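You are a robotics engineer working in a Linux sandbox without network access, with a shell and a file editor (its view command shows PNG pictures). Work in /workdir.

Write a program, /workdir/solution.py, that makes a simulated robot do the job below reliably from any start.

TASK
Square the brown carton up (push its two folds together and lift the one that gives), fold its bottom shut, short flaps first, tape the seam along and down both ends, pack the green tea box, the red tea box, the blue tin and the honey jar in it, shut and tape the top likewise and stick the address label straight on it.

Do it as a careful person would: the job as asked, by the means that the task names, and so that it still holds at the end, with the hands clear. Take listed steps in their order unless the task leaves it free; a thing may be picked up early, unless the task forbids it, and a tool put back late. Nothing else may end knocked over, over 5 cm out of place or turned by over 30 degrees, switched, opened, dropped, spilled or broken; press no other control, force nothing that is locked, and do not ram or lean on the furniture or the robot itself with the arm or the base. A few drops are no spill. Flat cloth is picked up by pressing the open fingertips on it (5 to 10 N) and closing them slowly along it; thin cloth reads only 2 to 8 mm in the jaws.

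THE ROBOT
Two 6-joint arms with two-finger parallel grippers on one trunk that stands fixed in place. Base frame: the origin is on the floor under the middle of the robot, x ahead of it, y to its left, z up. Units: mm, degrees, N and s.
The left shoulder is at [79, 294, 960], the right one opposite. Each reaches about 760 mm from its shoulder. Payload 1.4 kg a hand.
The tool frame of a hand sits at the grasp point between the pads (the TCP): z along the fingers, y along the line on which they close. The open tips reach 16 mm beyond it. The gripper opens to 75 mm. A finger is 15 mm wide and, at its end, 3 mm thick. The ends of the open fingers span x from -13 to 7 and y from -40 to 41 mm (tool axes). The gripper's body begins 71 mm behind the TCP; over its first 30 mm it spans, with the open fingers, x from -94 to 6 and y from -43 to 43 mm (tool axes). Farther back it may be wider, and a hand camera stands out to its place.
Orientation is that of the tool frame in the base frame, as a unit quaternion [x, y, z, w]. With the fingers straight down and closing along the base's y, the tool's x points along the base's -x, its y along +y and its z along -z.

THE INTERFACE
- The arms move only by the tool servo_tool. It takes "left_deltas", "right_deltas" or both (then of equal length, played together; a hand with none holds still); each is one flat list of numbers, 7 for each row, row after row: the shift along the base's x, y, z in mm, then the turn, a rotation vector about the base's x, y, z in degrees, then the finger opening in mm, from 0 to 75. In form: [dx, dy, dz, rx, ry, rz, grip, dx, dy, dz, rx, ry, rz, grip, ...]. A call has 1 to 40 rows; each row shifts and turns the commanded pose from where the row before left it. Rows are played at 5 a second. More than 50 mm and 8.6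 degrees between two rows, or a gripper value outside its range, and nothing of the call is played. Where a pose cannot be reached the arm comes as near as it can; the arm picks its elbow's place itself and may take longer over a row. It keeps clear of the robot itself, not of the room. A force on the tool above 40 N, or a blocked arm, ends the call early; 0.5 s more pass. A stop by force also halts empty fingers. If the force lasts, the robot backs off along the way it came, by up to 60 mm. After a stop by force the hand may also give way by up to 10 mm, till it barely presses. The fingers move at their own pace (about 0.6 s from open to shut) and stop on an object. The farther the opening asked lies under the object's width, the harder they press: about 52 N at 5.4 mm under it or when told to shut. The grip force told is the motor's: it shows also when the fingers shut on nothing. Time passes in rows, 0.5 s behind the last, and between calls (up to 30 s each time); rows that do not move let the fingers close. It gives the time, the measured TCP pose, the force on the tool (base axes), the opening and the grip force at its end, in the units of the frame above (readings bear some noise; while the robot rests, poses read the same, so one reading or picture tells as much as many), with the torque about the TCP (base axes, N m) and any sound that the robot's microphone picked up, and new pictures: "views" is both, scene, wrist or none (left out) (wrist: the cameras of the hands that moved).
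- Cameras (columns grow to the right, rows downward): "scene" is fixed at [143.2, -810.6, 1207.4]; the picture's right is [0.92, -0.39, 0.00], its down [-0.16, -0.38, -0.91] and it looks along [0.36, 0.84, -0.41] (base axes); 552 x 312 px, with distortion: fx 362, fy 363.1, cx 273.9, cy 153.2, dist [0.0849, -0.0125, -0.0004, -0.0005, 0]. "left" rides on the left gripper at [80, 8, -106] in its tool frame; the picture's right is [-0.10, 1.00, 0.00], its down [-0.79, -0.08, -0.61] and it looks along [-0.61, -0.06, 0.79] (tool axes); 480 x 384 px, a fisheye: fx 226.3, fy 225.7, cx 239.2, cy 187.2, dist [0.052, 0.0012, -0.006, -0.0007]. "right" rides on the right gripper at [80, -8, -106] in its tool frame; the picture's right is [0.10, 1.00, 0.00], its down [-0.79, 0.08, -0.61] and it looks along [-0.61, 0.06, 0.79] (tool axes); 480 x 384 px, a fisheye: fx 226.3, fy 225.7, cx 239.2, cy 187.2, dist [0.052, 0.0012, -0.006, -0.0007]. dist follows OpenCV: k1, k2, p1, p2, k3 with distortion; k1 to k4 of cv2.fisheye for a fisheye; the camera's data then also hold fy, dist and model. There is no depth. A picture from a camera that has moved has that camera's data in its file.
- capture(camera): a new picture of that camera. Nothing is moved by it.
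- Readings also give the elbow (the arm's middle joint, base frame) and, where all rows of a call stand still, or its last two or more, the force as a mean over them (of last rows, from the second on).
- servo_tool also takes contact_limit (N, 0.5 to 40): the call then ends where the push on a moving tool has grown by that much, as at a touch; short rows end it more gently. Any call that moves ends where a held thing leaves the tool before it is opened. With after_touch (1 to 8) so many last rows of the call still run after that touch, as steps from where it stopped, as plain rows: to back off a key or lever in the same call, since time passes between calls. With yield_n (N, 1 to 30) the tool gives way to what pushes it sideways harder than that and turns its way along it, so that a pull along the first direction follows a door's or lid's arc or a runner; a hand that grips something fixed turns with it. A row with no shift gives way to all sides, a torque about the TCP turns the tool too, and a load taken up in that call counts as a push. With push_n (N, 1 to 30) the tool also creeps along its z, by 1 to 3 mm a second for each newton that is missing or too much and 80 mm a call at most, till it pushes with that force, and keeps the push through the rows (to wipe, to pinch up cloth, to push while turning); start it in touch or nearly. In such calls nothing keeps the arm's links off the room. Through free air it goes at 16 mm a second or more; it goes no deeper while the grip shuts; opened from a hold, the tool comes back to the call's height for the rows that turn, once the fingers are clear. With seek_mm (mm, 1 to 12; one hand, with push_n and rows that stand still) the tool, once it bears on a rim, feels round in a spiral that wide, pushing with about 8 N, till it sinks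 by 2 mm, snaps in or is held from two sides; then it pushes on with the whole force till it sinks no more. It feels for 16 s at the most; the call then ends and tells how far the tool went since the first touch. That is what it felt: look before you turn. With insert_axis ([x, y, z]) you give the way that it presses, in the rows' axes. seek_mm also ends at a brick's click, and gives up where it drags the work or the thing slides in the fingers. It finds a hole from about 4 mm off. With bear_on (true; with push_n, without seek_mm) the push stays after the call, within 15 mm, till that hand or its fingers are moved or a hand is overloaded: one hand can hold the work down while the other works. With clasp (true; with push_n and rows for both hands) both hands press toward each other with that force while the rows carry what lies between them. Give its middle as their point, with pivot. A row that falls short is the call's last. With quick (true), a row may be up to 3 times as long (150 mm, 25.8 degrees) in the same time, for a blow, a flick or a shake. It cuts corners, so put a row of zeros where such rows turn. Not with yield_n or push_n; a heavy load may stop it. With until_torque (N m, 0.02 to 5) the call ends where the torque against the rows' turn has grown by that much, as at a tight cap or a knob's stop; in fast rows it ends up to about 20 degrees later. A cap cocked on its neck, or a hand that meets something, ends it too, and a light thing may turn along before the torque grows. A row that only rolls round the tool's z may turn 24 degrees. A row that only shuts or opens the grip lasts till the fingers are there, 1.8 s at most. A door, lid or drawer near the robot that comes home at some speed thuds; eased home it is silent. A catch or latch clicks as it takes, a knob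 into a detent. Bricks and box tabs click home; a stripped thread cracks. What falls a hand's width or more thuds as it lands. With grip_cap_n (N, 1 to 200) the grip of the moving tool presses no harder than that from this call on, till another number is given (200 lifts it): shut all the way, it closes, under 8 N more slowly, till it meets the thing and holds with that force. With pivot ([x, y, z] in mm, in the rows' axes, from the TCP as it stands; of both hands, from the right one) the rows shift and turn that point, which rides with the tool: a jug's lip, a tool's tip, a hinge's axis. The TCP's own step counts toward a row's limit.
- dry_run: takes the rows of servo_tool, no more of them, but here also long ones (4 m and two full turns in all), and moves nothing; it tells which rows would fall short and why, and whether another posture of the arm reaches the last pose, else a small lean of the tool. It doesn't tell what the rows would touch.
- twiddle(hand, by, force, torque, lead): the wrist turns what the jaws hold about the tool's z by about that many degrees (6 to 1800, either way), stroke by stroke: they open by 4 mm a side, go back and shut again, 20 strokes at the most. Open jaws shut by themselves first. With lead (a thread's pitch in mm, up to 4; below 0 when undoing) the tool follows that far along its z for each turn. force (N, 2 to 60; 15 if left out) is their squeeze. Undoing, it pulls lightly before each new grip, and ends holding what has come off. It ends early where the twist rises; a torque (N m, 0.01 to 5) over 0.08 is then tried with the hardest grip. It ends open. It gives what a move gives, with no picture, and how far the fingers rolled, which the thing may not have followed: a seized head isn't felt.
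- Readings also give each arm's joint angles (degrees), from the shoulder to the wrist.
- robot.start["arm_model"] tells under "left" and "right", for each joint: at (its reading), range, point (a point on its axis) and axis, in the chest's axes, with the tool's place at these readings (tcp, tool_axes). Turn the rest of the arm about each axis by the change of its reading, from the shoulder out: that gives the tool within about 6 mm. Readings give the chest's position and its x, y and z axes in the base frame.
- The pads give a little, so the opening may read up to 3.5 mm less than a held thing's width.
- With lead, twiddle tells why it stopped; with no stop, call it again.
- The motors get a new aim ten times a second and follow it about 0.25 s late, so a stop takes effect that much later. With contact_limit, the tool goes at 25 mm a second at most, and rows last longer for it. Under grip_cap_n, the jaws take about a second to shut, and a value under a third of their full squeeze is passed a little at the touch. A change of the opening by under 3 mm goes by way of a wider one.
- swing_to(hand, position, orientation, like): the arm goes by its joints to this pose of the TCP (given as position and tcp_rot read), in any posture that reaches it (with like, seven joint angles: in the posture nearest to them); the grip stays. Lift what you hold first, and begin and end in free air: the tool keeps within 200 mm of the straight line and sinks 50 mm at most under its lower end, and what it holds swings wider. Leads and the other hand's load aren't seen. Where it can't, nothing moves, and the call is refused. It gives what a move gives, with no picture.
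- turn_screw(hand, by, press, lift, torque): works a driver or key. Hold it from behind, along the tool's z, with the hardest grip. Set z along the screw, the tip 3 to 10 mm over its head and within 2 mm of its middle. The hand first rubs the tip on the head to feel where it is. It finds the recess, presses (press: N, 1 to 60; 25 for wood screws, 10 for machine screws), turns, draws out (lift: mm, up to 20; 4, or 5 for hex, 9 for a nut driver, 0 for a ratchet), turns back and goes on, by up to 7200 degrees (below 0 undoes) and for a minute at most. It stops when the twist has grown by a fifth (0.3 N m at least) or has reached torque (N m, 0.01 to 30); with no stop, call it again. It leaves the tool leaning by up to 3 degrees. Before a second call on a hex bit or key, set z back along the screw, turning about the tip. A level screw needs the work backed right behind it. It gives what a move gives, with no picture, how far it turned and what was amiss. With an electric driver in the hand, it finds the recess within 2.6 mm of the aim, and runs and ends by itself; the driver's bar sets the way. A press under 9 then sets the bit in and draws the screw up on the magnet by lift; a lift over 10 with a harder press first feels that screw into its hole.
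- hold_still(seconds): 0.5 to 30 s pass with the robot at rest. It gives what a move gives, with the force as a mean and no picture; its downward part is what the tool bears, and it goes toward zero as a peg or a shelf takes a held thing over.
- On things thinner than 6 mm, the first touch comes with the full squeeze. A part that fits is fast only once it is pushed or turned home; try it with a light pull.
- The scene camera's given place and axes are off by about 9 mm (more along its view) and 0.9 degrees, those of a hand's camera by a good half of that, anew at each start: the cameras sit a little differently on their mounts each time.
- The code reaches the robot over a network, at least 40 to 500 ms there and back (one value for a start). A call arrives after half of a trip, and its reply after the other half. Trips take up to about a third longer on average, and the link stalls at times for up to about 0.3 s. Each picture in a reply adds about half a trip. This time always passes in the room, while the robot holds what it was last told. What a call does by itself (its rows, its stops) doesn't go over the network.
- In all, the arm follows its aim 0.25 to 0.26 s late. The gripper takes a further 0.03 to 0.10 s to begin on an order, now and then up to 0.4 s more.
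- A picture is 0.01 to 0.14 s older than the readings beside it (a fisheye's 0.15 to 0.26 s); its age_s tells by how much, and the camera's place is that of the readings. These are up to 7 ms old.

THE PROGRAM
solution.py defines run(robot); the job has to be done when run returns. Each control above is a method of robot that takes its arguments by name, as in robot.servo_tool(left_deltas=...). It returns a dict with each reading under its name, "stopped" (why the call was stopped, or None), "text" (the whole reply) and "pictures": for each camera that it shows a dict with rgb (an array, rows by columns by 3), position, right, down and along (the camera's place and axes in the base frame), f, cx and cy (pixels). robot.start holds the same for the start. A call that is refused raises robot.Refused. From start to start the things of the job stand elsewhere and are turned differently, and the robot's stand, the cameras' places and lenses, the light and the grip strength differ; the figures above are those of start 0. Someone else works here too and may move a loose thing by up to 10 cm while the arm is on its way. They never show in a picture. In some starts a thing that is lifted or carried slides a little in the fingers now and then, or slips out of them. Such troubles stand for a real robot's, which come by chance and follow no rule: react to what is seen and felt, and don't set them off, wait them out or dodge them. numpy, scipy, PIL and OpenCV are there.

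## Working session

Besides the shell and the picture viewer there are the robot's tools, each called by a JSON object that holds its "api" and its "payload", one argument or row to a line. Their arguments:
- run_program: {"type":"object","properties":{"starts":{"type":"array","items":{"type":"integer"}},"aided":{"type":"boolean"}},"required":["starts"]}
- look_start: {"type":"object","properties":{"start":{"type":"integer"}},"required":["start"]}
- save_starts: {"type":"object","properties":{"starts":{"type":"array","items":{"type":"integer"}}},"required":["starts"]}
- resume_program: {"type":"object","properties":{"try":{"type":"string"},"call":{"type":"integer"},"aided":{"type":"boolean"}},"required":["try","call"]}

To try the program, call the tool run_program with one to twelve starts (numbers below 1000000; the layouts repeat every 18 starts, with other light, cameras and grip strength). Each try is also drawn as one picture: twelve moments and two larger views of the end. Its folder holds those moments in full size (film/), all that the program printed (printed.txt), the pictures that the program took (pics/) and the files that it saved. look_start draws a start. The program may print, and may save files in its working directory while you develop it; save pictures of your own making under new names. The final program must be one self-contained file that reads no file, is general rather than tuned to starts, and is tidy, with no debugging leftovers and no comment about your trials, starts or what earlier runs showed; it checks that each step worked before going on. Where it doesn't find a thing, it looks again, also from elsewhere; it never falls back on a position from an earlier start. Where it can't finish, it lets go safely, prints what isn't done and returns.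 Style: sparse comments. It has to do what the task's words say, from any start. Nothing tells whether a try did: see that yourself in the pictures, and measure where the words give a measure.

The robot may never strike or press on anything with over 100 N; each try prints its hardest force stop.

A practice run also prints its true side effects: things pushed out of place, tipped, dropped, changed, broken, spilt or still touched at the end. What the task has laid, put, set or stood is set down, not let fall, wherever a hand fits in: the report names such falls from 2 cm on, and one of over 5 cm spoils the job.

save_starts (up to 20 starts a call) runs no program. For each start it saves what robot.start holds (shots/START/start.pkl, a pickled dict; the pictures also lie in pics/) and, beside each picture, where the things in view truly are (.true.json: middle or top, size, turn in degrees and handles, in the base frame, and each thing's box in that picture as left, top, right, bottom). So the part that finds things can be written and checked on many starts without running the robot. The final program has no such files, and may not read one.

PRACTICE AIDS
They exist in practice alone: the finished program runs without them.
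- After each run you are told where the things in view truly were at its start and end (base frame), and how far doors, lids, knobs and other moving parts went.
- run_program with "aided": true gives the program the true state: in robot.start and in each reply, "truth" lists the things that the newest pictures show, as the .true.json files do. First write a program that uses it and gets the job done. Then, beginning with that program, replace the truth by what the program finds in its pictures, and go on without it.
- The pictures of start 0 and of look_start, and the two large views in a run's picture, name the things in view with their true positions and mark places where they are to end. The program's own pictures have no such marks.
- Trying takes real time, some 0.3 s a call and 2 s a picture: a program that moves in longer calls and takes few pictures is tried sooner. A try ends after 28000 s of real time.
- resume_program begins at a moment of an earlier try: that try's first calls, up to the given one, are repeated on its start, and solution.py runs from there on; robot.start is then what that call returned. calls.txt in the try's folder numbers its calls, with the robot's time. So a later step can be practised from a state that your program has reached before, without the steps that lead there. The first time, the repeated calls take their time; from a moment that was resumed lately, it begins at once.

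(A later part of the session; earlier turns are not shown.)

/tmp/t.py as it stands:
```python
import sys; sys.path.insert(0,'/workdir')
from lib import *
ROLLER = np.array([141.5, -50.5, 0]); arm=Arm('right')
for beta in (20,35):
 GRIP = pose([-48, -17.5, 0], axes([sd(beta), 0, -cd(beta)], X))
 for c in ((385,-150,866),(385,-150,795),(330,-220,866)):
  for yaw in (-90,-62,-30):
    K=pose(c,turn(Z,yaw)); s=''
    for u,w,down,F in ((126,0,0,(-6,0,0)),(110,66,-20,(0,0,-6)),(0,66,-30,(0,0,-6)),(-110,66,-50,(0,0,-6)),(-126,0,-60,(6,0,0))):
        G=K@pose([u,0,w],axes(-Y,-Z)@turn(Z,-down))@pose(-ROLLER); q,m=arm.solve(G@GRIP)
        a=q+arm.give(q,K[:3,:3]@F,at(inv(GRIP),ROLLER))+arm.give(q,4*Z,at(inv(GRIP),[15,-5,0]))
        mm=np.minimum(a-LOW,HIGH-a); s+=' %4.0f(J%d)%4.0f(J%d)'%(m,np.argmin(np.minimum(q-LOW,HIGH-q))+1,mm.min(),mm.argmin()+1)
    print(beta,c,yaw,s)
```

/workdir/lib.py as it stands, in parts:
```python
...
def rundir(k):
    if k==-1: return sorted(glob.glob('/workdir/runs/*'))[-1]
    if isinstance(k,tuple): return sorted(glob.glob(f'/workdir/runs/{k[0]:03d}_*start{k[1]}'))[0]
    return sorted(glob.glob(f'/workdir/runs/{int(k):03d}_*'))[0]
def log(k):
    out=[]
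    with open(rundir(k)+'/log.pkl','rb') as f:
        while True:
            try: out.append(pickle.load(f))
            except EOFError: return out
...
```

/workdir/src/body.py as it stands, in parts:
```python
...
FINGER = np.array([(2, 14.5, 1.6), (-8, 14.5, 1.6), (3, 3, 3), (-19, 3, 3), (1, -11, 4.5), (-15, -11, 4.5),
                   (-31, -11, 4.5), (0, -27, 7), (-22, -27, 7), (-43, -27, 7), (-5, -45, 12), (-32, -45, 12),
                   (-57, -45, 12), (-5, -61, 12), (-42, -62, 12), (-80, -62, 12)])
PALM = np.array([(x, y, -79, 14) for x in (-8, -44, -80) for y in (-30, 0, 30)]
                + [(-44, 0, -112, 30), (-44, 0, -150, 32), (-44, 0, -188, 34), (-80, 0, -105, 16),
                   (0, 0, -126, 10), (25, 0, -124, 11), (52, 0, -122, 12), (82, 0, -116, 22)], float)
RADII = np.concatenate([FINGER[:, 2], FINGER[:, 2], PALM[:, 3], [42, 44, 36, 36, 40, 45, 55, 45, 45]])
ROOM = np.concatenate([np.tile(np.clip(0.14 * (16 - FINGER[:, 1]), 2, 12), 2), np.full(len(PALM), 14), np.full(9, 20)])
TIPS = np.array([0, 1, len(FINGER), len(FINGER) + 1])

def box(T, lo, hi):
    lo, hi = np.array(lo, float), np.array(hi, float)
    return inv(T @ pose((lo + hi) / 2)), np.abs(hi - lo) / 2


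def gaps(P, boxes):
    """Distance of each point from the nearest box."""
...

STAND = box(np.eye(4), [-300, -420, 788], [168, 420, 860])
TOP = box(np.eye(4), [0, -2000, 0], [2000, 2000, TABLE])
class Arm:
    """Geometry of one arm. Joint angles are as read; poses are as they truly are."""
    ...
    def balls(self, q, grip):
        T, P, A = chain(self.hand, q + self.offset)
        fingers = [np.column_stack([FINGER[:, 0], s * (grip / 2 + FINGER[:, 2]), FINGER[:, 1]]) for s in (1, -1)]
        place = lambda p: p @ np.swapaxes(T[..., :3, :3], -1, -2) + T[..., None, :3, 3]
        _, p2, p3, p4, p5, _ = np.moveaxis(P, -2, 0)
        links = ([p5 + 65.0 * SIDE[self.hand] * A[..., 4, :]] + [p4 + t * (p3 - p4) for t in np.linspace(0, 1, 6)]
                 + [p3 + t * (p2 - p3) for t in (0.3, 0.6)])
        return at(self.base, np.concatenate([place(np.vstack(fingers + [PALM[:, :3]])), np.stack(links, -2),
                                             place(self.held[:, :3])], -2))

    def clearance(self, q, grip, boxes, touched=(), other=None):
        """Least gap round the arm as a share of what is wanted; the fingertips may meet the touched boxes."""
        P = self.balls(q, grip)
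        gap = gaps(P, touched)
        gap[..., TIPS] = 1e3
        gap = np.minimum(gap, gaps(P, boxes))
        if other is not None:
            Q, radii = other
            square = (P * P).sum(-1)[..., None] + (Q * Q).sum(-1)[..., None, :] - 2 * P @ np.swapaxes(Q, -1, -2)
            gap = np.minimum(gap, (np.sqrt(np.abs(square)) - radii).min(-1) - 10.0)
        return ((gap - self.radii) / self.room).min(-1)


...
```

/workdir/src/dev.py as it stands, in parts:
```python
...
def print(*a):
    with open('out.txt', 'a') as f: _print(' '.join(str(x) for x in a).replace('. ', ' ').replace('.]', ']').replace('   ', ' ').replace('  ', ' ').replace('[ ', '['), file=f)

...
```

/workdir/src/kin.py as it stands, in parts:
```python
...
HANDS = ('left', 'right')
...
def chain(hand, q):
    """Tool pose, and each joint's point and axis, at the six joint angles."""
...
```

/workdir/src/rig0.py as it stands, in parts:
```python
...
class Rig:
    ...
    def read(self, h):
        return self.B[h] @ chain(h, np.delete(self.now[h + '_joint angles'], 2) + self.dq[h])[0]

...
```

```bash
cd /workdir && for f in exp/f2.py exp/f3.py exp/g1.py exp/g2.py exp/g3.py exp/s1.py design.py fake.py lib.py mk last pv; do echo "#### $f"; cat $f; done
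```

```text
#### exp/f2.py

def run(robot):
    g = Rig(robot, 1)
    def frame():
        c = g.truth['inside']
        return pose([c['top'][0], c['top'][1], 740], turn(Z, c['yaw'])) @ pose([0,45,0])
    C = frame()
    def P(p, R, tip): return C @ pose(p, R) @ pose(-np.array(tip, float))
    RL = axes([0.35, sd(40), -cd(40)], -X); tl = [-3, 0, 16]
    RR = axes([-sd(28), 0, -cd(28)], -Y); tr = [-3, -39, 16]
    def tp(t=''): g.show(t); print('    tips', at(inv(frame()), at(g.read('left'), tl)), at(inv(frame()), at(g.read('right'), tr)))
    g.move(left=P([22, -140, 60], RL, tl), right=P([285, -100, 60], RR, tr), grip=dict(left=0, right=75))
    g.move(left=P([22, -135, 9], RL, tl), right=P([272, -100, -3], RR, tr), step=10); 
    g.fix(left=P([22, -135, 9], RL, tl)); tp()
    g.move(left=pose(C[:3,:3]@[0,12,0])@g.cmd['left'], step=3); tp()
    g.move(left=pose(C[:3,:3]@[0,6,-8])@g.cmd['left'], step=3); tp()
    g.move(left=g.loaded('left', g.read('left'), [0,0,-8], at(g.read('left'), tl)), step=5); tp()
    C = frame()
    def arc(a):
        k = min(1, a/30)
        r = 150-10*k
        T = P([110+r*cd(a)+4*sd(a), -100, -2+5*k+r*sd(a)-4*k*cd(a)], RR, tr)
        return g.loaded('right', T, C[:3,:3]@(np.array([-2.5*sd(a),0,2.5*cd(a)])*k+np.array([-5,0,0])*(1-k)), at(T,tr))
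    for a0 in range(0, 120, 30):
        g.move(right=[arc(a) for a in range(a0, a0+33, 3)], step=8); tp(a0+30)
    g.move(right=g.loaded('right', g.read('right'), C[:3,:3]@[-1.5,0,-4], at(g.read('right'), tr)), step=5); tp()
    g.move(left=[g.read('left'), P([22, -145, 40], RL, tl)], views='scene'); tp('unpin')
    for a in (135, 145, 155):
        C = frame()
        T = P([110+140*cd(a)+4*sd(a), -100, 3+140*sd(a)-4*cd(a)], RR, tr)
        g.move(right=g.loaded('right', T, C[:3,:3]@[-1,0,-4], at(T,tr)), step=4); tp(a)
    g.move(right=g.cmd['right'], rest=10, views='scene'); tp()
    for a in (135, 115, 95, 75):
        g.move(right=P([110+140*cd(a)+4*sd(a), -100, 3+140*sd(a)-4*cd(a)], RR, tr), step=8); tp(a)
    g.move(right=g.cmd['right'], rest=25, views='scene'); tp()
#### exp/f3.py

def run(robot):
    g = Rig(robot, 1, (27,14))
    def frame():
        c = g.truth['inside']
        return pose([c['top'][0], c['top'][1], 740], turn(Z, c['yaw'])) @ pose([0,45,0])
    C = frame()
    def P(p, R, tip): return C @ pose(p, R) @ pose(-np.array(tip, float))
    RL = axes([0.35, sd(40), -cd(40)], -X); tl = [-3, 0, 16]
    RR = axes([-sd(28), 0, -cd(28)], -Y); tr = [-3, -39, 16]
    def tp(t=''): g.show(t,['right'])
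    g.move(left=[P([-120, -160, 70], RL, tl), P([-250, -150, 170], RL, tl)], views='scene'); tp('unpin')
    for top in (145, 160):
        a0 = int(g.truth['left wall']['now']); C = frame()
        def arc(a, k):
            T = P([110+140*cd(a)+4*sd(a), -100, 3+140*sd(a)-4*cd(a)], RR, tr)
            return g.loaded('right', T, k*C[:3,:3]@[-1,0,-4], at(T,tr))
        g.move(right=[arc(a,1) for a in np.linspace(a0,top,5)], step=4, views='scene'); tp(top)
        g.move(right=[arc(a,.5) for a in np.linspace(top,120,5)], step=4); tp(top)
    for a in (110,100,90,80,70):
        g.move(right=arc(a,0), step=4); tp(a)
    g.move(right=g.cmd['right'], rest=35, views='scene'); tp()
#### exp/g1.py

TIP = np.array([-3., 0, 16])
def run(robot):
    g = DevRig(robot, 1, (28, 25))
    K = g.carton(); C = Carton(K); B = true_boxes(g)
    c0 = K[:3, 3]; u = K[:3, 0]
    c1 = np.array([420, -180, 740 + 126.])
    def way(t):
        a = 90*t
        c = c0 + t*(c1 - c0); c[2] = 740 + 126*sd(a) + 79*cd(a) + 20
        return pose(c, turn(u, -a) @ K[:3, :3])
    path = [K] + [way(t) for t in np.linspace(0, 1, 7)] + [pose([0, 0, -23]) @ way(1)]
    G = {}; grip = dict(left=0, right=70)
    def fr(h, T, off=0):
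        F = T @ pose([-SIDE[h]*(113.5 + off), 0, 0])
        return F if h == 'right' else pose(F[:3, 3])
    for h in HANDS:
        s = SIDE[h]
        ch = np.array([turn(X, phi) @ axes(s*X, Y) @ turn(Y, tau) for phi in range(0, 360, 15) for tau in range(-45, 40, 5)])
        marks = [(fr(h, T), s*8*u, Carton(T).boxes()) for T in path]
        t0 = time.time()
        if h == 'right': cost, G[h] = g.stance(h, TIP, marks, 70, B, lambda R: .2*np.abs(R[:, 2, 1]) + .5*(1+R[:,0,2]), choices=ch, free=False)
        else: cost, G[h] = g.stance(h, TIP, marks, 0, B, lambda R: 1 - R[:, :, 2] @ u)
        print(h, cost, (fr(h,K) @ G[h])[:3, 2], (fr(h,K) @ G[h])[:3, 0], time.time() - t0)
    def P(h, T, off=0, F=0): return g.reach(h, fr(h, T, off) @ G[h], SIDE[h]*F*T[:3, 0], TIP)
    for h in HANDS: g.travel(h, P(h, K, 20), B + C.boxes(), grip[h])
    g.settle(**{h: P(h, K, 12) for h in HANDS}); g.show('', K=K)
    g.move(6, **{h: [P(h, K, 3), P(h, K, 3, 8)] for h in HANDS}, views='scene'); g.show('', K=g.carton())
    g.move(12, **{h: [P(h, T, 3, 8) for T in path[1:5]] for h in HANDS}, views='scene'); g.show('', K=g.carton())
    g.move(12, **{h: [P(h, T, 3, 8) for T in path[5:]] for h in HANDS}); g.show('', K=g.carton())
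    g.move(6, **{h: [P(h, path[-1], 3), P(h, path[-1], 25)] for h in HANDS}, views='scene'); g.show('', K=g.carton())
#### exp/g2.py

@guarded
def run(robot):
    g = DevRig(robot, 1, (45, 161)); K = upright(g); C = Carton(K, [90]*4)
    B = true_boxes(g, ['red tape gun', 'address label'])
    G = pose(R=turn(Y, 4) @ axes([cd(20), -sd(20), 0], [sd(20), cd(20), 0])) @ pose(-TIP)
    def P(u, h, e=0): return K @ pose([u, -30, 54.3 + h], turn(Y, e)) @ G
    def sh(s=''):
        t = g.truth['address label']; g.show(s, K=K); print('   ', at(inv(K), t['centre']), round(t["yaw"] + 90 - heading(K[:3,0])), t['tilt'], t['foot_top_z'], t['n'])
    g.show(); g.move(left=[pose([10,50,20]) @ g.tool('left'), pose([10,50,110]) @ g.tool('left')])
    g.travel('left', P(-42, 65), B + C.boxes(), step=20); g.settle(left=P(-42, 50)); sh()
    g.move(5, left=P(-38, 32, 4), views='scene'); sh()
    g.move(5, left=P(-42, 10, 20), views='scene'); sh()
    cost, S = g.stance('right', TIP, [(K @ pose([u, -30, 55]), -6*Z, C.boxes()) for u in (45, -50)], 30, B, lambda R: 2*(1 + R[:,2,2]), rivals=[g.shape('left'), None], choices=np.array([turn(Y, f) @ axes(-Z, c*X) for f in range(-40, 41, 5) for c in (1, -1)])); S = S(); print(cost, S[:3,2], S[:3,0])
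    def W(u, h=0, F=0): return g.reach('right', K @ pose([u, -30, 55 + h]) @ S, -F*Z, TIP)
    g.travel('right', W(42, 25), B + C.boxes(), 30); g.move(8, right=[W(42), W(42, 0, 6)], views='scene'); sh('press')
    g.move(grip=10, rest=2, left=g.aim['left']); sh('open')
    g.move(5, left=P(-90, 15, 20), views='scene'); sh('off')
    park(g, B + C.boxes(), ['left'])
    g.move(6, right=W(-55, 0, 6)); sh('wiped')
    g.move(10, right=[W(-50), W(-50, 40)], views='both'); sh()
#### exp/g3.py

def run(robot):
    g = DevRig(robot, 1, (33, 51))
    L = []
    with open('/workdir/runs/033_start1/log.pkl', 'rb') as f:
        for i in range(26): L.append(pickle.load(f))
    L = {e['n']: e for e in L}
    def go(ns): g.move(10, **{h: [L[n]['aim'][h] for n in ns] for h in HANDS})
    g.move(6, **{h: L[51]['aim'][h] + k*(L[51]['aim'][h] - L[49]['aim'][h]) for h, k in (('left', .25), ('right', .7))})
    g.take(robot.hold_still(seconds=12)); g.show('held', [])
    go([53,54,55,56,57,58]); g.show('up', [])
    B = true_boxes(g)
    K = upright(g); K1 = pose([410, -170, 866], turn(Z, -45))
    carry(g, B, Carton(K, [70,0,70,0]), [K] + [pose([0,0,10]) @ blend(K, K1, t) for t in np.linspace(0, 1, 6)] + [K1], up=30, F=5)
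    if hasattr(robot, 'fake'): g.carton = lambda: K1
    fold(g, B, dict(left=1, right=3), 90, [85, 0, 85, 0], 1, 7)
#### exp/s1.py

SURVEY = {'left': [[49, 40, 68, 71, 77, -85], [46, 43, 75, 44, 47, -98], [26, 38, 124, -51, 16, -101], [19, 25, 146, -69, 22, -100], [23, -12, 139, -10, 47, -68], [50, 2, 132, -17, 84, 7], [20, 25, 142, -53, 42, 96], [52, 14, 126, -25, 71, 84], [48, 61, 41, 58, 84, 44], [10, 50, 69, 74, 53, 14], [-5, 35, 75, 65, 85, 0]], 'right': [[49, 43, 51, 77, 109, 80], [44, 10, 126, 43, 150, 105], [-38, -8, 145, 15, 51, 17], [-31, -28, 146, 46, 24, 1], [-7, -3, 148, -11, 73, -88], [54, 6, 137, 38, 133, -80], [51, 13, 146, -23, 158, -19], [-12, 43, 70, 67, 68, -101], [-32, 36, 102, 77, 20, -50], [-42, 45, 83, 79, 68, 3], [-55, 25, 85, 70, 95, -30]]}
PARK = np.array([-25., 5, 85, 75, 90, 0])
@guarded
def run(robot):
    g = DevRig(robot)
    B = [STAND,box(np.eye(4),[0,-2000,0],[2000,2000,830]),box(pose([500,-280,740],turn(Y,36)),[0,-330,0],[100,330,340]),box(np.eye(4),[-100,-100,0],[120,100,2000])]
    g.travel('right', PARK, B)
    for h in HANDS:
        for q in SURVEY[h]: g.travel(h, np.array(q, float), B, views='wrist', rest=2, step=40)
        g.travel(h, PARK, B, views='both' if h == 'right' else 'wrist', rest=2)
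#### design.py
from cal1 import *
rng=np.random.default_rng(0)
P0,N0,_=outline(np.array([127,122,-111,-107.7,261,257.6,36.8,43.]))
Cs=[flat_truth(truth(i)) for i in (0,1,4,9,14,7)]
sig=np.r_[[1,1,1,2,2,2],[4]*3+[.5]*3,[10,5,5,.5,.7,.3]]
def model(h,x,q):
    B=pose([60,300*SIDE[h],900]); T=B@pose(x[12:15],from_rotvec(x[15:]))@inv(B)@chain(h,q+x[:6])[0]
    return T,T@CAM[h]@pose(x[6:9],from_rotvec(x[9:12]))
obst=[STAND,box(np.eye(4),[0,-2000,0],[2000,2000,830]),box(pose([500,-280,740],turn(Y,36)),[0,-330,0],[100,330,340]),box(np.eye(4),[-100,-100,0],[120,100,2000])]
PARK=np.array([-25., 5, 85, 75, 90, 0]); out={}
for h in HANDS:
    arm=Arm(h); v=View(start(0)['pictures'][h])
    W=pose(rng.uniform([260,-200 if h=='left' else -450,760],[550,250 if h=='left' else -30,980],(3000,3)),ATTITUDES[rng.integers(len(ATTITUDES),size=3000)])
    q,m=joints(h,W); W=q[m>3][:150]
    Jw=np.stack([(model(h,.01*e,W)[0]-model(h,0*e,W)[0])[:,:3,3]/.01 for e in np.eye(18)],-1).reshape(-1,18); M=Jw.T@Jw/len(W)
    q=rng.uniform([-50,-30,35,-75,15,-105],[75,70,150,80,165,105],(60000,6))
    T=model(h,np.zeros(18),q)[1]; d=np.array([430,-200,740])-T[:,:3,3]; r=np.linalg.norm(d,axis=1)
    q=q[((T[:,:3,:3]@unit([0,-.3,1])*d).sum(1)/r>.85)&(r<480)&(d[:,2]/r<-.5)]
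    o=Arm(other(h)); q=q[arm.clearance(q,75,obst,other=(o.balls(PARK,75),RADII))>1.5][:1200]
    Tc=np.array([model(h,.01*e,q)[1] for e in np.vstack([np.zeros(18),np.eye(18)])])
    I=np.zeros((len(q),len(Cs),21,21))
    for c,C in enumerate(Cs):
        P=at(C,P0); Tn=np.cross(Z,N0@C[:3,:3].T)
        for k in range(len(q)):
            T=Tc[0,k]; p=v.project(P,T); t=v.project(P+Tn,T)-p; n=np.c_[-t[:,1],t[:,0]]; n/=np.linalg.norm(n,axis=1,keepdims=True)+1e-9
            ok=(np.hypot(*(p-v.c).T)<235)&(p[:,1]>5)&(p[:,1]<270)&~((p[:,1]>130)&(abs(p[:,0]-240)<130))
            g=np.stack([((v.project(P+e,T)-p)*n).sum(1) for e in np.eye(3)],1)
            D=(Tc[1:,k]@inv(T)-np.eye(4))/.01
            J=np.c_[-np.einsum('na,iab,nb->ni',g,D[:,:3],np.c_[P,np.ones(len(P))]),g[:,:2],(g*np.cross(Z,P-C[:3,3])).sum(1)/57][ok]
            Jq=J[:,:6]*.06; S=np.eye(len(J))*.5**2+Jq@Jq.T
            I[k,c]=J.T@np.linalg.solve(S,J)
    H0=np.diag(1/np.r_[sig,.01,.01,.001]**2); sel=[]
    def val(H): return np.sqrt(np.einsum('...ij,ji->...',np.linalg.inv(H)[...,:18,:18],M)).mean(-1)
    for it in range(40):
        if len(sel)==10: sel.pop(0)
        s=val(H0+I[sel].sum(0)+I); sel.append(int(s.argmin()))
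        if it in(3,5,7,9,39): print(h,len(q),len(sel),s.min().round(2))
    Q=q[sel].round(); 
    import itertools
    def length(o): A=np.vstack([PARK,Q[list(o)],PARK]); return np.abs(np.diff(A,axis=0)).max(1).sum()
    o=list(range(10))
    for _ in range(5000):
        i,j=sorted(rng.integers(0,11,2)); o2=o[:i]+o[i:j][::-1]+o[j:]
        if length(o2)<=length(o): o=o2
    out[h]=Q[o].astype(int).tolist(); print(out[h],length(o)); print(model(h,np.zeros(18),Q[o])[1][:,:3,3].round().T)
pickle.dump(out,open('survey.pkl','wb'))
#### fake.py
import sys,os
from lib import *
class Fake:
    class Refused(Exception): pass
    fake=True
    def __init__(s,st,res=None):
        s.start=dict(start(st)); s.start['truth']=list(truth(st).values())
        if res:
            s.start=[dict(e) for e in log((res[0],st)) if e['n']==res[1]][0]
        s.start['text']=''; s.start['stopped']=None
        s.T={h:chain(h,s.start['sent'][h] if 'sent' in s.start else np.delete(s.start[h+'_joint angles'],2))[0] for h in HANDS}; s.t=0
    def servo_tool(s,**k):
        r=dict(s.start)
        for h in HANDS:
            for row in np.reshape(k.get(h+'_deltas',[]),(-1,7)):
                assert np.linalg.norm(row[:3])<50 and np.linalg.norm(row[3:6])<8.6,row
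                s.T[h]=pose(s.T[h][:3,3]+row[:3],from_rotvec(row[3:6])@s.T[h][:3,:3]); s.t+=.2
            r[h+'_joint angles']=list(np.insert(joints(h,s.T[h])[0],2,0))
        r['time_s']=s.t; r['pictures']={}
        return r
    def capture(s,**k): return s.servo_tool()
    hold_still=capture
os.makedirs('/tmp/fake',exist_ok=True); os.chdir('/tmp/fake'); os.system('rm -f *; touch out.txt')
a=[int(x) for x in sys.argv[1:]]
ns={}; exec(compile(open('/workdir/solution.py').read(),'/workdir/solution.py','exec'),ns)
try: ns['run'](Fake(a[0],a[1:]))
finally: os.system('grep -v "^#" out.txt | cut -c1-160 | head -40')
#### lib.py
import json,pickle,glob
for f in ('kin','cam','body','rig','dev'): exec(compile(open(f'/workdir/src/{f}.py').read(),f'/workdir/src/{f}.py','exec'))
print=_print
np.set_printoptions(precision=1, suppress=True, linewidth=200)
from PIL import Image
def start(i): return pickle.load(open(f'/workdir/shots/{i}/start.pkl','rb'))
def truth(i):
    T={}
    for c in ['scene','right','left']:
        for t in json.load(open(f'/workdir/shots/{i}/pics/000_{c}.true.json'))['things']: T[t['name']]=t
    return T
def rundir(k):
    if k==-1: return sorted(glob.glob('/workdir/runs/*'))[-1]
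    if isinstance(k,tuple): return sorted(glob.glob(f'/workdir/runs/{k[0]:03d}_*start{k[1]}'))[0]
    return sorted(glob.glob(f'/workdir/runs/{int(k):03d}_*'))[0]
def log(k):
    out=[]
    with open(rundir(k)+'/log.pkl','rb') as f:
        while True:
            try: out.append(pickle.load(f))
            except EOFError: return out
def ortho(v,z,x0,x1,y0,y1,res=2):
    xs=np.arange(x1,x0,-res); ys=np.arange(y1,y0,-res)
    P=np.stack(list(np.meshgrid(xs,ys,indexing='ij'))+[np.full((len(xs),len(ys)),z)],-1).astype(float)
    m=v.project(P).astype(np.float32)
    return cv2.remap(v.rgb,m[...,0],m[...,1],cv2.INTER_LINEAR)
def tile(ims,cols,out='/workdir/v/a.png'):
    h=max(i.shape[0] for i in ims); w=max(i.shape[1] for i in ims)
    W=np.zeros((h*((len(ims)+cols-1)//cols),w*cols,3),np.uint8)
    for k,i in enumerate(ims):
        if i.ndim==2: i=np.dstack([i]*3)
        W[k//cols*h:k//cols*h+i.shape[0],k%cols*w:k%cols*w+i.shape[1]]=i
    Image.fromarray(W).save(out)

def flat_truth(T):
    T={k.replace('brown carton ',''):v for k,v in T.items()}
    M={'brown carton':(0,0),'left wall':(-35,0),'back wall':(149.9,0),'right wall':(185.2,0),'left bottom flap':(-35,-84.9),'left top flap':(-35,84.9),'right bottom flap':(185.2,-84.9),'right top flap':(185.2,84.9),'front bottom flap':(0,-88.8),'front top flap':(0,88.8),'back bottom flap':(149.9,-88.8),'back top flap':(149.9,88.8)}
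    a=np.array([complex(*M[k]) for k in M if k in T]); b=np.array([complex(*T[k]['centre'][:2]) for k in M if k in T])
    r=np.vdot(a-a.mean(),b-b.mean()); r/=abs(r); o=b.mean()-r*a.mean()
    return pose([o.real,o.imag,740],turn(Z,np.degrees(np.angle(r))))

CAM = {h: pose([80, 8*SIDE[h], -106], axes([-.61, -.06*SIDE[h], .79], [-.1*SIDE[h], 1, 0])) for h in HANDS}
def calview(st,h,e):
    p=pickle.load(open('/workdir/cal.pkl','rb'))[st,h]
    v=View(e['pictures'][h]); q=np.delete(e[h+'_joint angles'],2); B=pose([60,300*SIDE[h],900])
    v.tool=B@pose(p['base'][:3],from_rotvec(p['base'][3:]))@inv(B)@chain(h,q+p['dq'])[0]
    v.T=v.tool@inv(chain(h,q)[0])@v.told@pose(p['mount'][:3],from_rotvec(p['mount'][3:]))
    return v
def plan(v,F,x0,x1,y0,y1,res=.5,grid=20):
    xs=np.arange(x0,x1,res); ys=np.arange(y1,y0,-res)
    P=np.stack(list(np.meshgrid(xs,ys))+[np.zeros((len(ys),len(xs)))],-1)
    m=v.project(at(F,P)).astype(np.float32)
    im=cv2.remap(v.rgb,m[...,0],m[...,1],cv2.INTER_CUBIC)
    if grid:
        for x in range(int(np.ceil(x0/grid))*grid,x1,grid):
            cv2.putText(im,str(x),(int((x-x0)/res)-8,10),0,.35,(255,255,0))
            for y in range(int(np.ceil(y0/grid))*grid,y1,grid):
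                cv2.circle(im,(int((x-x0)/res),int((y1-y)/res)),1,(0,255,0),-1)
                cv2.putText(im,str(y),(0,int((y1-y)/res)+3),0,.35,(255,255,0))
    return im
#### mk
#!/bin/bash
cd /workdir; cat src/kin.py src/cam.py src/body.py src/rig.py src/dev.py "$@" > solution.py; python3 -m py_compile solution.py; date
#### last
#!/bin/bash
cd /workdir; d=$(ls -d runs/* | tail -1); echo $d $(date +%T); cat $d/out.txt | cut -c1-260 | tail -${1:-60}
#### pv
#!/bin/bash
# pv cols scale glob... : montage of the last run's pictures
cd /workdir; d=${D:-$(ls -d runs/* | tail -1)}; c=$1; s=$2; shift; shift; fs=""
for p in "$@"; do for f in $d/pics/${p%%@*}.png; do if [[ $p == *@* ]]; then fs="$fs $f@${p##*@}"; else fs="$fs $f"; fi; done; done
rm -f v/a.png; ./mont.py v/a.png $c $s $fs
```

```bash
cd /workdir && cat cal1.py cal2.py; nproc; free -g; python -c "
import pickle
L=pickle.load(open('layouts.pkl','rb'))
for k,t in L[1].items(): print(k,t)
"
```

```text
from lib import *
from scipy.optimize import least_squares
import sys
def outline(d):
    # d: long v, short v, left wall u, left flap u, right wall u, right flap u, slot l, slot r
    lv,sv,lw,lf,rw,rf,sl,sr=d
    zt=lambda u: np.interp(u,[-110,40],[7.2,12.4])
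    segs=[]
    for s in (1,-1):
        segs+=[((50,s*lv),(250,s*lv),(0,s),14),((lf,s*56),(lf,s*116),(-1,0),5),((rf,s*58),(rf,s*120),(1,0),5)]
        segs+=[((sl,s*60),(sl,s*112),(1,0),4),((sr,s*60),(sr,s*112),(-1,0),4)]
    segs+=[((lw,-40),(lw,40),(-1,0),6),((rw,-42),(rw,42),(1,0),6)]
    P=[];N=[];K=[]
    for k,(a,b,n,m) in enumerate(segs):
        p=np.linspace(a,b,m); P.append(np.c_[p,zt(p[:,0])]); N+=[(*n,0)]*m; K+=[m==4]*m
    return np.vstack(P),np.array(N,float),np.array(K)
def measure(v,P,N,slot,reach):
    p=v.project(P); t=v.project(P+np.cross(Z,N))-p; n=np.c_[-t[:,1],t[:,0]]; n/=np.linalg.norm(n,axis=1,keepdims=True)
    n*=np.sign(((v.project(P+N)-p)*n).sum(1))[:,None]
    s=np.arange(-reach-9,reach+9.01,0.5)
    m=(p[:,None]+n[:,None]*s[None,:,None]).astype(np.float32)
    im=cv2.GaussianBlur(v.rgb.astype(np.float32),(0,0),0.7)
    c=cv2.remap(im,m[...,0],m[...,1],cv2.INTER_LINEAR)
    f=c[...,0]-c[...,2]; tan=(f/(c.sum(-1)+20)>0.13)&(c[...,0]>70); teal=(c[...,1]>c[...,0]*1.1)&(c[...,1]>35)
    g=np.roll(f,2,1)-np.roll(f,-2,1)
    ok=np.roll(tan,5,1)&np.roll(tan,10,1)&(np.roll(teal,-6,1)|np.roll(teal,-17,1)|slot[:,None])&(np.abs(s)<=reach)
    k=np.argmax(g*ok,1); i=np.arange(len(p)); good=ok[i,k]&(g[i,k]>12)
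    a,b,c_=g[i,k-1],g[i,k],g[i,np.minimum(k+1,len(s)-1)]
    off=s[k]+0.5*np.clip(0.5*(a-c_)/(a-2*b+c_-1e-6),-1,1)
    if reach>8: good&=~slot
    return p+n*off[:,None],n,good
def torque(h,q):
    T,p,a=chain(h,q)
    ms=[(1.5,(p[1]+p[2])/2,1),(1.0,(p[2]+p[3])/2,2),(0.5,p[3],3),(0.4,p[4],4),(0.7,at(T,[-44,0,-100]),5)]
    return np.array([sum(np.cross(c-p[j],[0,0,-9.81*m])@a[j] for m,c,k in ms if k>=j) for j in range(6)])/1000
def mount(h):
    p=start(0); v=View(p['pictures'][h]); return inv(pose(p[h+'_position'],Rot.from_quat(p[h+'_tcp_rot']).as_matrix()))@v.told
if __name__=='__main__':
  d0=np.array([127,122,-110,-107,260,257,37,43.])
  for st in (10,1,14):
    L=log((6,st)); Tt=truth(st)
    for e in L: Tt.update({t['name']:t for t in e['truth']})
    C=flat_truth(Tt)
    for h in HANDS:
        D=[]
        for e in L[1:]:
            if h in e['pictures']:
                v=View(e['pictures'][h]); M=pose(e[h+'_position'],Rot.from_quat(e[h+'_tcp_rot']).as_matrix()); q=np.delete(e[h+'_joint angles'],2)
                D.append((v,q,inv(chain(h,q)[0])@v.told,torque(h,q)))
        def cam(x,dd):
            v,q,mt,tq=dd
            return chain(h,q+x[:6]+x[12:18]*tq)[0]@mt@pose(x[6:9],from_rotvec(x[9:12]))
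        x=np.zeros(26); sig=np.r_[[2]*6,[4]*3,[.5]*3,[.3]*6,[3]*8]
        for reach in (25,20,10,5,4,3):
            P,N,K=outline(d0+x[18:]); ms=[]
            for dd in D:
                dd[0].T=cam(x,dd); ms.append(measure(dd[0],at(C,P),N@C[:3,:3].T,K,reach))
            def res(x):
                P=at(C,outline(d0+x[18:])[0])
                return np.concatenate([((dd[0].project(P,cam(x,dd))-m)*n).sum(1)[g] for dd,(m,n,g) in zip(D,ms)]+[x/sig])
            x=least_squares(res,x,loss='soft_l1',f_scale=max(1,reach/5),max_nfev=8).x
        r=res(x)[:-26]
        np.set_printoptions(precision=2)
        print(st,h,'n',len(r),'rms',r.std().round(2),'med',np.median(abs(r)).round(2),'dq',x[:6],'mount',x[6:12],'sag',x[12:18],'\n    dims',d0+x[18:], 'mount',D[0][2][:3,3])
        P=at(C,outline(d0+x[18:])[0])
        print('    per view',np.array([((dd[0].project(P,cam(x,dd))-m)*n).sum(1)[g].std() for dd,(m,n,g) in zip(D,ms)]))
        print('    tcp err',np.array([chain(h,dd[1]+x[:6]+x[12:18]*dd[3])[0][:3,3]-chain(h,dd[1])[0][:3,3] for dd in D[:4]]).round().tolist())
from cal1 import *
np.set_printoptions(precision=2)
d0=np.array([127,122,-111,-107.7,261,257.6,36.8,43.])
P0,N0,K=outline(d0)
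G={'dq':[2]*6,'mount':[4]*3+[.5]*3,'sag':[.5]*6,'lash':[.5]*6,'dir':[.5]*6,'base':[5]*3+[1]*3,'gain':[2]*6,'lens':[2,3,3],'s2':[1]*12}
def build(st,h):
    L=log((6 if st in (10,1,14) else 18,st)); Tt=truth(st)
    for e in L: Tt.update({t['name']:t for t in e['truth']})
    C=flat_truth(Tt); D=[]
    for e0,e in zip(L,L[1:]):
        if h in e['pictures']:
            v=View(e['pictures'][h]); q=np.delete(e[h+'_joint angles'],2); v.f0=v.f; v.c0=v.c
            D.append((v,q,inv(chain(h,q)[0])@v.told,torque(h,q),np.sign(q-np.delete(e0[h+'_joint angles'],2))))
    return C,D
def fit(h,C,D,groups,ms=None,p0=None):
    sig=np.concatenate([G[g] for g in groups])
    def un(x):
        p={g:np.zeros(len(G[g])) for g in G};k=0
        for g in groups: p[g]=x[k:k+len(G[g])];k+=len(G[g])
        return p
    def cam(p,dd):
        v,q,mt,tq,dr=dd
        v.f=v.f0*(1+p['lens'][0]/100); v.c=v.c0+p['lens'][1:]
        B=pose([60,300*SIDE[h],900]); a=np.radians(q-[20,30,80,50,90,0])
        return B@pose(p['base'][:3],from_rotvec(p['base'][3:]))@inv(B)@chain(h,q+p['dq']+p['sag']*tq+p['lash']*np.tanh(tq/.05)+p['dir']*dr+p['gain']*a+p['s2'][:6]*a*a+p['s2'][6:]*a**3)[0]@mt@pose(p['mount'][:3],from_rotvec(p['mount'][3:]))
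    P=at(C,P0); x=np.zeros(len(sig)) if p0 is None else np.concatenate([p0[g] for g in groups])
    def res(x):
        p=un(x)
        return np.concatenate([((dd[0].project(P,cam(p,dd))-m)*n).sum(1)[g] for dd,(m,n,g) in zip(D,ms)]+[x/sig])
    for reach in ((25,20,10,5,3) if ms is None else (0,)):
        if reach:
            ms=[]
            for dd in D:
                dd[0].T=cam(un(x),dd); ms.append(measure(dd[0],P,N0@C[:3,:3].T,K,reach))
        x=least_squares(res,x,loss='soft_l1',f_scale=max(.7,reach/5),max_nfev=6).x
    r=res(x)[:-len(x)]
    return un(x),ms,r

if __name__=='__main__':
  out={}
  for st in (10,1,14,5,0):
    for h in HANDS:
      C,D=build(st,h); G['lash']=[.1]*6; G['dir']=[.1]*6; p,ms,r=fit(h,C,D,['dq','mount','base','lash','dir'])
      out[st,h]=p
      s0=start(st); q=np.delete(s0[h+'_joint angles'],2); B=pose([60,300*SIDE[h],900])
      T=B@pose(p['base'][:3],from_rotvec(p['base'][3:]))@inv(B)@chain(h,q+p['dq'])[0]
      print(st,h,np.abs(r).mean().round(2),'start err',T[:3,3]-s0[h+'_position'],*[f'{k}{p[k].round(1)}' for k in ('dq','mount','base')])
  pickle.dump(out,open('cal.pkl','wb'))
2
               total        used        free      shared  buff/cache   available
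Mem:               3           0           3           0           0           3
Swap:              0           0           0
brown carton {'name': 'brown carton', 'centre': [440.0, -215.0, 742.0], 'size': [220.0, 101.0, 4.0], 'yaw': -95.0, 'tilt': 0, 'foot_top_z': [740.0, 743.0], 'box': [58, 158, 139, 201]}
green tea box {'name': 'green tea box', 'centre': [342.0, 27.0, 760.0], 'size': [85.0, 52.0, 40.0], 'yaw': -152.0, 'tilt': 0, 'foot_top_z': [740.0, 780.0], 'box': [137, 86, 210, 161]}
inside {'name': 'brown carton inside', 'top': [395.0, -211.0, 818.0], 'size': [208.0, 138.0], 'yaw': -95.0}
red tea box {'name': 'red tea box', 'centre': [365.0, 185.0, 760.0], 'size': [85.0, 52.0, 40.0], 'yaw': -87.0, 'tilt': 0, 'foot_top_z': [740.0, 780.0], 'box': [255, 101, 322, 154]}
blue tin {'name': 'blue tin', 'centre': [459.0, 51.0, 760.0], 'size': [58.0, 58.0, 40.0], 'yaw': 12.0, 'tilt': 0, 'foot_top_z': [740.0, 780.0], 'box': [189, 165, 224, 204]}
honey jar {'name': 'honey jar', 'centre': [484.0, 183.0, 760.0], 'size': [46.0, 46.0, 41.0], 'yaw': 153.0, 'tilt': 0, 'foot_top_z': [740.0, 781.0], 'box': [271, 174, 300, 207]}
address label {'name': 'address label', 'centre': [583.0, 72.0, 815.0], 'size': [76.0, 114.0, 0.0], 'yaw': -76.0, 'tilt': 0, 'foot_top_z': [814.0, 816.0], 'box': [198, 230, 258, 269]}
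left bottom flap {'name': 'brown carton left bottom flap', 'centre': [358.0, -173.0, 748.0], 'handles': [[326.0, -195.0, 749.0]], 'moves': 'turns', 'axis': [-0.08, -1.0, 0.03], 'pivot': [396.0, -176.0, 748.0], 'now': 0.0, 'shut_open': [90.0, 0.0], 'box': [43, 123, 122, 170]}
front bottom flap {'name': 'brown carton front bottom flap', 'centre': [351.0, -208.0, 742.0], 'handles': [[324.0, -170.0, 742.0]], 'moves': 'turns', 'axis': [0.08, 1.0, 0.0], 'pivot': [389.0, -211.0, 742.0], 'now': 0.0, 'shut_open': [90.0, 0.0], 'box': [23, 120, 122, 167]}
left wall {'name': 'brown carton left wall', 'centre': [443.0, -180.0, 748.0], 'moves': 'turns', 'axis': [-1.0, 0.08, 0.0], 'pivot': [437.0, -255.0, 749.0], 'now': 2.0, 'shut_open': [90.0, 0.0], 'box': [60, 162, 138, 203]}
back bottom flap {'name': 'brown carton back bottom flap', 'centre': [339.0, -357.0, 751.0], 'handles': [[307.0, -390.0, 751.0]], 'moves': 'turns', 'axis': [-0.08, -1.0, 0.0], 'pivot': [377.0, -360.0, 751.0], 'now': 0.0, 'shut_open': [90.0, 0.0], 'box': [-11, 132, 61, 173]}
left top flap {'name': 'brown carton left top flap', 'centre': [527.0, -187.0, 748.0], 'handles': [[557.0, -189.0, 748.0]], 'moves': 'turns', 'axis': [0.08, 1.0, -0.03], 'pivot': [489.0, -184.0, 748.0], 'now': 0.0, 'shut_open': [90.0, 0.0], 'box': [81, 200, 142, 227]}
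back wall {'name': 'brown carton back wall', 'centre': [428.0, -364.0, 751.0], 'moves': 'turns', 'axis': [-1.0, 0.08, 0.0], 'pivot': [419.0, -474.0, 749.0], 'now': 178.0, 'shut_open': [90.0, 0.0], 'box': [5, 165, 81, 205]}
right bottom flap {'name': 'brown carton right bottom flap', 'centre': [340.0, -393.0, 744.0], 'handles': [[313.0, -366.0, 744.0]], 'moves': 'turns', 'axis': [0.08, 1.0, -0.03], 'pivot': [378.0, -396.0, 744.0], 'now': -0.0, 'shut_open': [90.0, 0.0]}
right wall {'name': 'brown carton right wall', 'centre': [425.0, -400.0, 744.0], 'moves': 'turns', 'axis': [-1.0, 0.08, 0.0], 'pivot': [431.0, -325.0, 743.0], 'now': 2.0, 'shut_open': [90.0, 0.0]}
back top flap {'name': 'brown carton back top flap', 'centre': [516.0, -372.0, 751.0], 'handles': [[546.0, -374.0, 751.0]], 'moves': 'turns', 'axis': [0.08, 1.0, 0.0], 'pivot': [478.0, -369.0, 751.0], 'now': 0.0, 'shut_open': [90.0, 0.0], 'box': [25, 201, 94, 226]}
red tape gun {'name': 'red tape gun', 'centre': [425.0, -641.0, 769.0], 'size': [307.0, 125.0, 58.0], 'yaw': 3.0, 'tilt': 0, 'foot_top_z': [740.0, 798.0], 'handles': [[332.0, -664.0, 769.0]]}
right top flap {'name': 'brown carton right top flap', 'centre': [510.0, -406.0, 744.0], 'handles': [[539.0, -409.0, 744.0]], 'moves': 'turns', 'axis': [-0.08, -1.0, 0.03], 'pivot': [472.0, -403.0, 744.0], 'now': -0.0, 'shut_open': [90.0, 0.0]}
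front top flap {'name': 'brown carton front top flap', 'centre': [528.0, -222.0, 742.0], 'handles': [[558.0, -225.0, 742.0]], 'moves': 'turns', 'axis': [-0.08, -1.0, 0.0], 'pivot': [490.0, -219.0, 742.0], 'now': 0.0, 'shut_open': [90.0, 0.0]}
label feeder {'name': 'label feeder', 'centre': [608.0, 79.0, 777.0], 'size': [120.0, 118.0, 75.0], 'yaw': -76.0, 'tilt': 0, 'foot_top_z': [740.0, 815.0]}
carton leaflet {'name': 'carton leaflet', 'centre': [706.0, -317.0, 873.0], 'size': [420.0, 193.0, 265.0], 'yaw': -94.0, 'tilt': 0, 'foot_top_z': [740.0, 1005.0]}
```

View /workdir/start0/pics/000_scene.png

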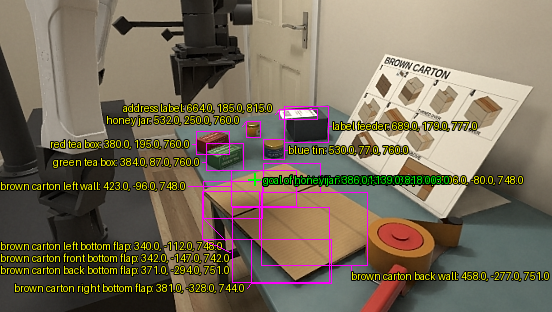

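```bash
cd /workdir && ls runs/047_start2/pics | grep png | tr '\n' ' '; cat mont.py; D=runs/047_start2 ./pv 5 0.6 '*_left' '*_right' '*_scene'
```

```text
000_left.png 000_right.png 000_scene.png 002_left.png 004_left.png 005_left.png 007_left.png 008_left.png 009_left.png 011_left.png 012_left.png 014_left.png 015_left.png 017_left.png 018_left.png 020_right.png 021_right.png 023_right.png 024_right.png #!/usr/bin/env python3
# usage: mont.py out cols scale files...
import sys
from PIL import Image, ImageDraw
out,cols,sc=sys.argv[1],int(sys.argv[2]),float(sys.argv[3])
fs=sys.argv[4:]
ims=[]
for f in fs:
    crop=None
    if '@' in f:
        f,c=f.split('@'); crop=[int(x) for x in c.split(',')]
    im=Image.open(f).convert('RGB')
    if crop: im=im.crop(crop)
    im=im.resize((int(im.width*sc),int(im.height*sc)),Image.LANCZOS)
    ImageDraw.Draw(im).text((3,3),'/'.join(f.split('/')[-3:]).replace('pics/','').replace('.png',''),fill=(255,255,0))
    ims.append(im)
w=max(i.width for i in ims);h=max(i.height for i in ims)
rows=(len(ims)+cols-1)//cols
W=Image.new('RGB',(w*cols,h*rows))
for k,im in enumerate(ims): W.paste(im,((k%cols)*w,(k//cols)*h))
W.save(out)
```

View /workdir/v/a.png

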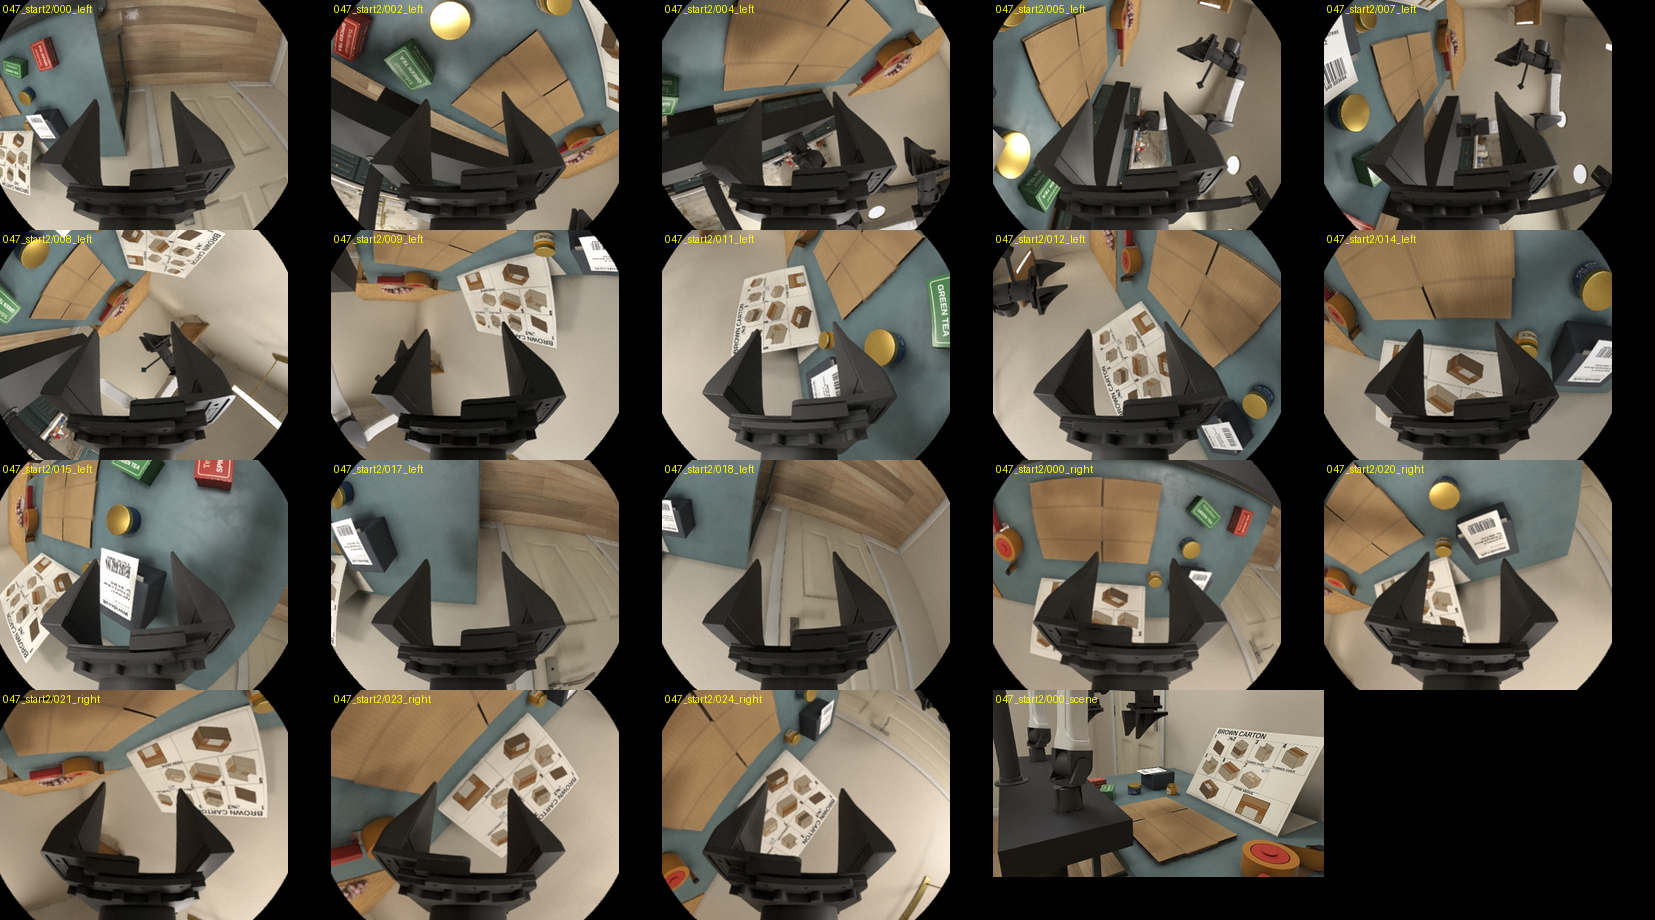

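```bash
cd /workdir && cat > /tmp/a.py <<'E'
from lib import *
L=log((47,2)); e=L[-1]; q=np.delete(e['right_joint angles'],2); print(q, e['aim']['right'], e['stopped'])
print(open(rundir((47,2))+'/out.txt').read())
a=Arm('right')
for qq in (q,np.array([-31,-28,146,46,24,1.]),np.array([-38, -8, 145, 15, 51, 17.])):
    T,P,A=chain('right',qq); B=a.balls(qq,75); n=2*len(FINGER)+len(PALM)
    own=np.array([P[1]+t*(P[2]-P[1]) for t in np.linspace(0,1,6)]+[P[0]-[0,0,50]])
    d=np.linalg.norm(B[:n+2,None]-own,axis=2)-RADII[:n+2,None]
    print(P[4],T[:3,3],d.min(0),d.argmin(0),n,(gaps(B,[STAND])-RADII).min())
E
PYTHONPATH=. python /tmp/a.py
```

```text
Traceback (most recent call last):
  File "/tmp/a.py", line 1, in <module>
    from lib import *
  File "/workdir/lib.py", line 2, in <module>
    for f in ('kin','cam','body','rig','dev'): exec(compile(open(f'/workdir/src/{f}.py').read(),f'/workdir/src/{f}.py','exec'))
                                               ~~~~^^^^^^^^^^^^^^^^^^^^^^^^^^^^^^^^^^^^^^^^^^^^^^^^^^^^^^^^^^^^^^^^^^^^^^^^^^^^
  File "/workdir/src/kin.py", line 2, in <module>
    import cv2
ModuleNotFoundError: No module named 'cv2'
```

```bash
cd /workdir && echo $PYTHONPATH; cp /tmp/a.py t.py; python t.py
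```

```text
[-32.8 -23.6 146.2  37.6  31.2   5.8] [-31. -28. 146.  46.  24.   1.] None
 #17 ["right hand out of reach, approached as far as the arm can: row 5 (row 5: the arm would meet the robot's body; short by 16.0 mm and 3.0 degrees)"]
EXC Failed('a move was cut short') [('run', 557), ('travel', 401), ('move', 337), ('play', 354)]

[ 209.7 -396.5 1050.9] [ 276.7 -267.8  958.6] [ 53.3  62.   96.5 141.  176.  208.2  95.4] [48 48 48 48 50 50 48] 49 100.42420832861814
[ 197.9 -382.9 1059.9] [ 255.8 -240.2  983.5] [ 49.1  46.2  77.1 121.4 170.1 208.2  95.1] [48 48 48 48 48 50 48] 49 106.76241289180682
[ 240.4 -440.9 1017.8] [ 326.5 -362.8  891.2] [104.  125.  145.8 155.1 177.  208.2 126. ] [48 48 50 50 50 50 48] 49 70.81302212259526
```

```bash
cd /workdir && python - <<'E'
s=open('src/body.py').read()
s=s.replace("""        if other is not None:
            Q, radii = other
            square = (P * P).sum(-1)[..., None] + (Q * Q).sum(-1)[..., None, :] - 2 * P @ np.swapaxes(Q, -1, -2)
            gap = np.minimum(gap, (np.sqrt(np.abs(square)) - radii).min(-1) - 10.0)
""","""        free = np.r_[:HAND, len(RADII):len(self.radii)]
        gap[..., free] = np.minimum(gap[..., free], apart(P[..., free, :], P[..., UPPER, :], RADII[UPPER] + 6.0))
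        if other is not None:
            gap = np.minimum(gap, apart(P, *other) - 10.0)
""")
s=s.replace("""STAND = box(""","""def apart(P, Q, radii):
    square = (P * P).sum(-1)[..., None] + (Q * Q).sum(-1)[..., None, :] - 2 * P @ np.swapaxes(Q, -1, -2)
    return (np.sqrt(np.abs(square)) - radii).min(-1)


STAND = box(""")
s=s.replace("[42, 44, 36, 36, 40, 45, 55, 45, 45]","[42, 44, 36, 36, 40, 45, 55, 45, 45, 45, 48]").replace("np.full(9, 20)","np.full(11, 20)")
s=s.replace("for t in (0.3, 0.6)]","for t in (0.25, 0.5, 0.75, 1.0)]")
s=s.replace("TIPS = np","HAND = 2 * len(FINGER) + len(PALM)\nUPPER = np.arange(len(RADII) - 4, len(RADII))\nTIPS = np")
open('src/body.py','w').write(s)
s=open('design.py').read().replace("for h in HANDS:\n    arm","for h in HANDS[1:]:\n    arm")
open('design.py','w').write(s)
E
time python design.py
```

```text
right 1112 4 1.52
right 1112 6 1.11
right 1112 8 0.89
right 1112 10 0.78
right 1112 10 0.75
[[37, 49, 73, 79, 139, 11], [35, 45, 63, 78, 97, 53], [36, 10, 132, 2, 134, 99], [51, 5, 145, -2, 147, -9], [41, 4, 141, 35, 118, -101], [-18, 47, 58, 78, 60, -88], [-32, -3, 140, 9, 30, -97], [-49, 28, 124, 66, 25, -33], [-26, -23, 121, 70, 32, 3], [-37, 39, 90, 80, 67, -20]] 756.0
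[[ 320.  307.  350.  211.  344.  473.  355.  163.  144.  240.]
 [-148.  -22.  -31. -217. -231. -516. -495. -383. -285. -464.]
 [ 981.  992.  906.  905.  986.  946.  924.  935. 1098.  983.]]
real	0m7.325s
user	0m6.940s
sys	0m0.646s
```

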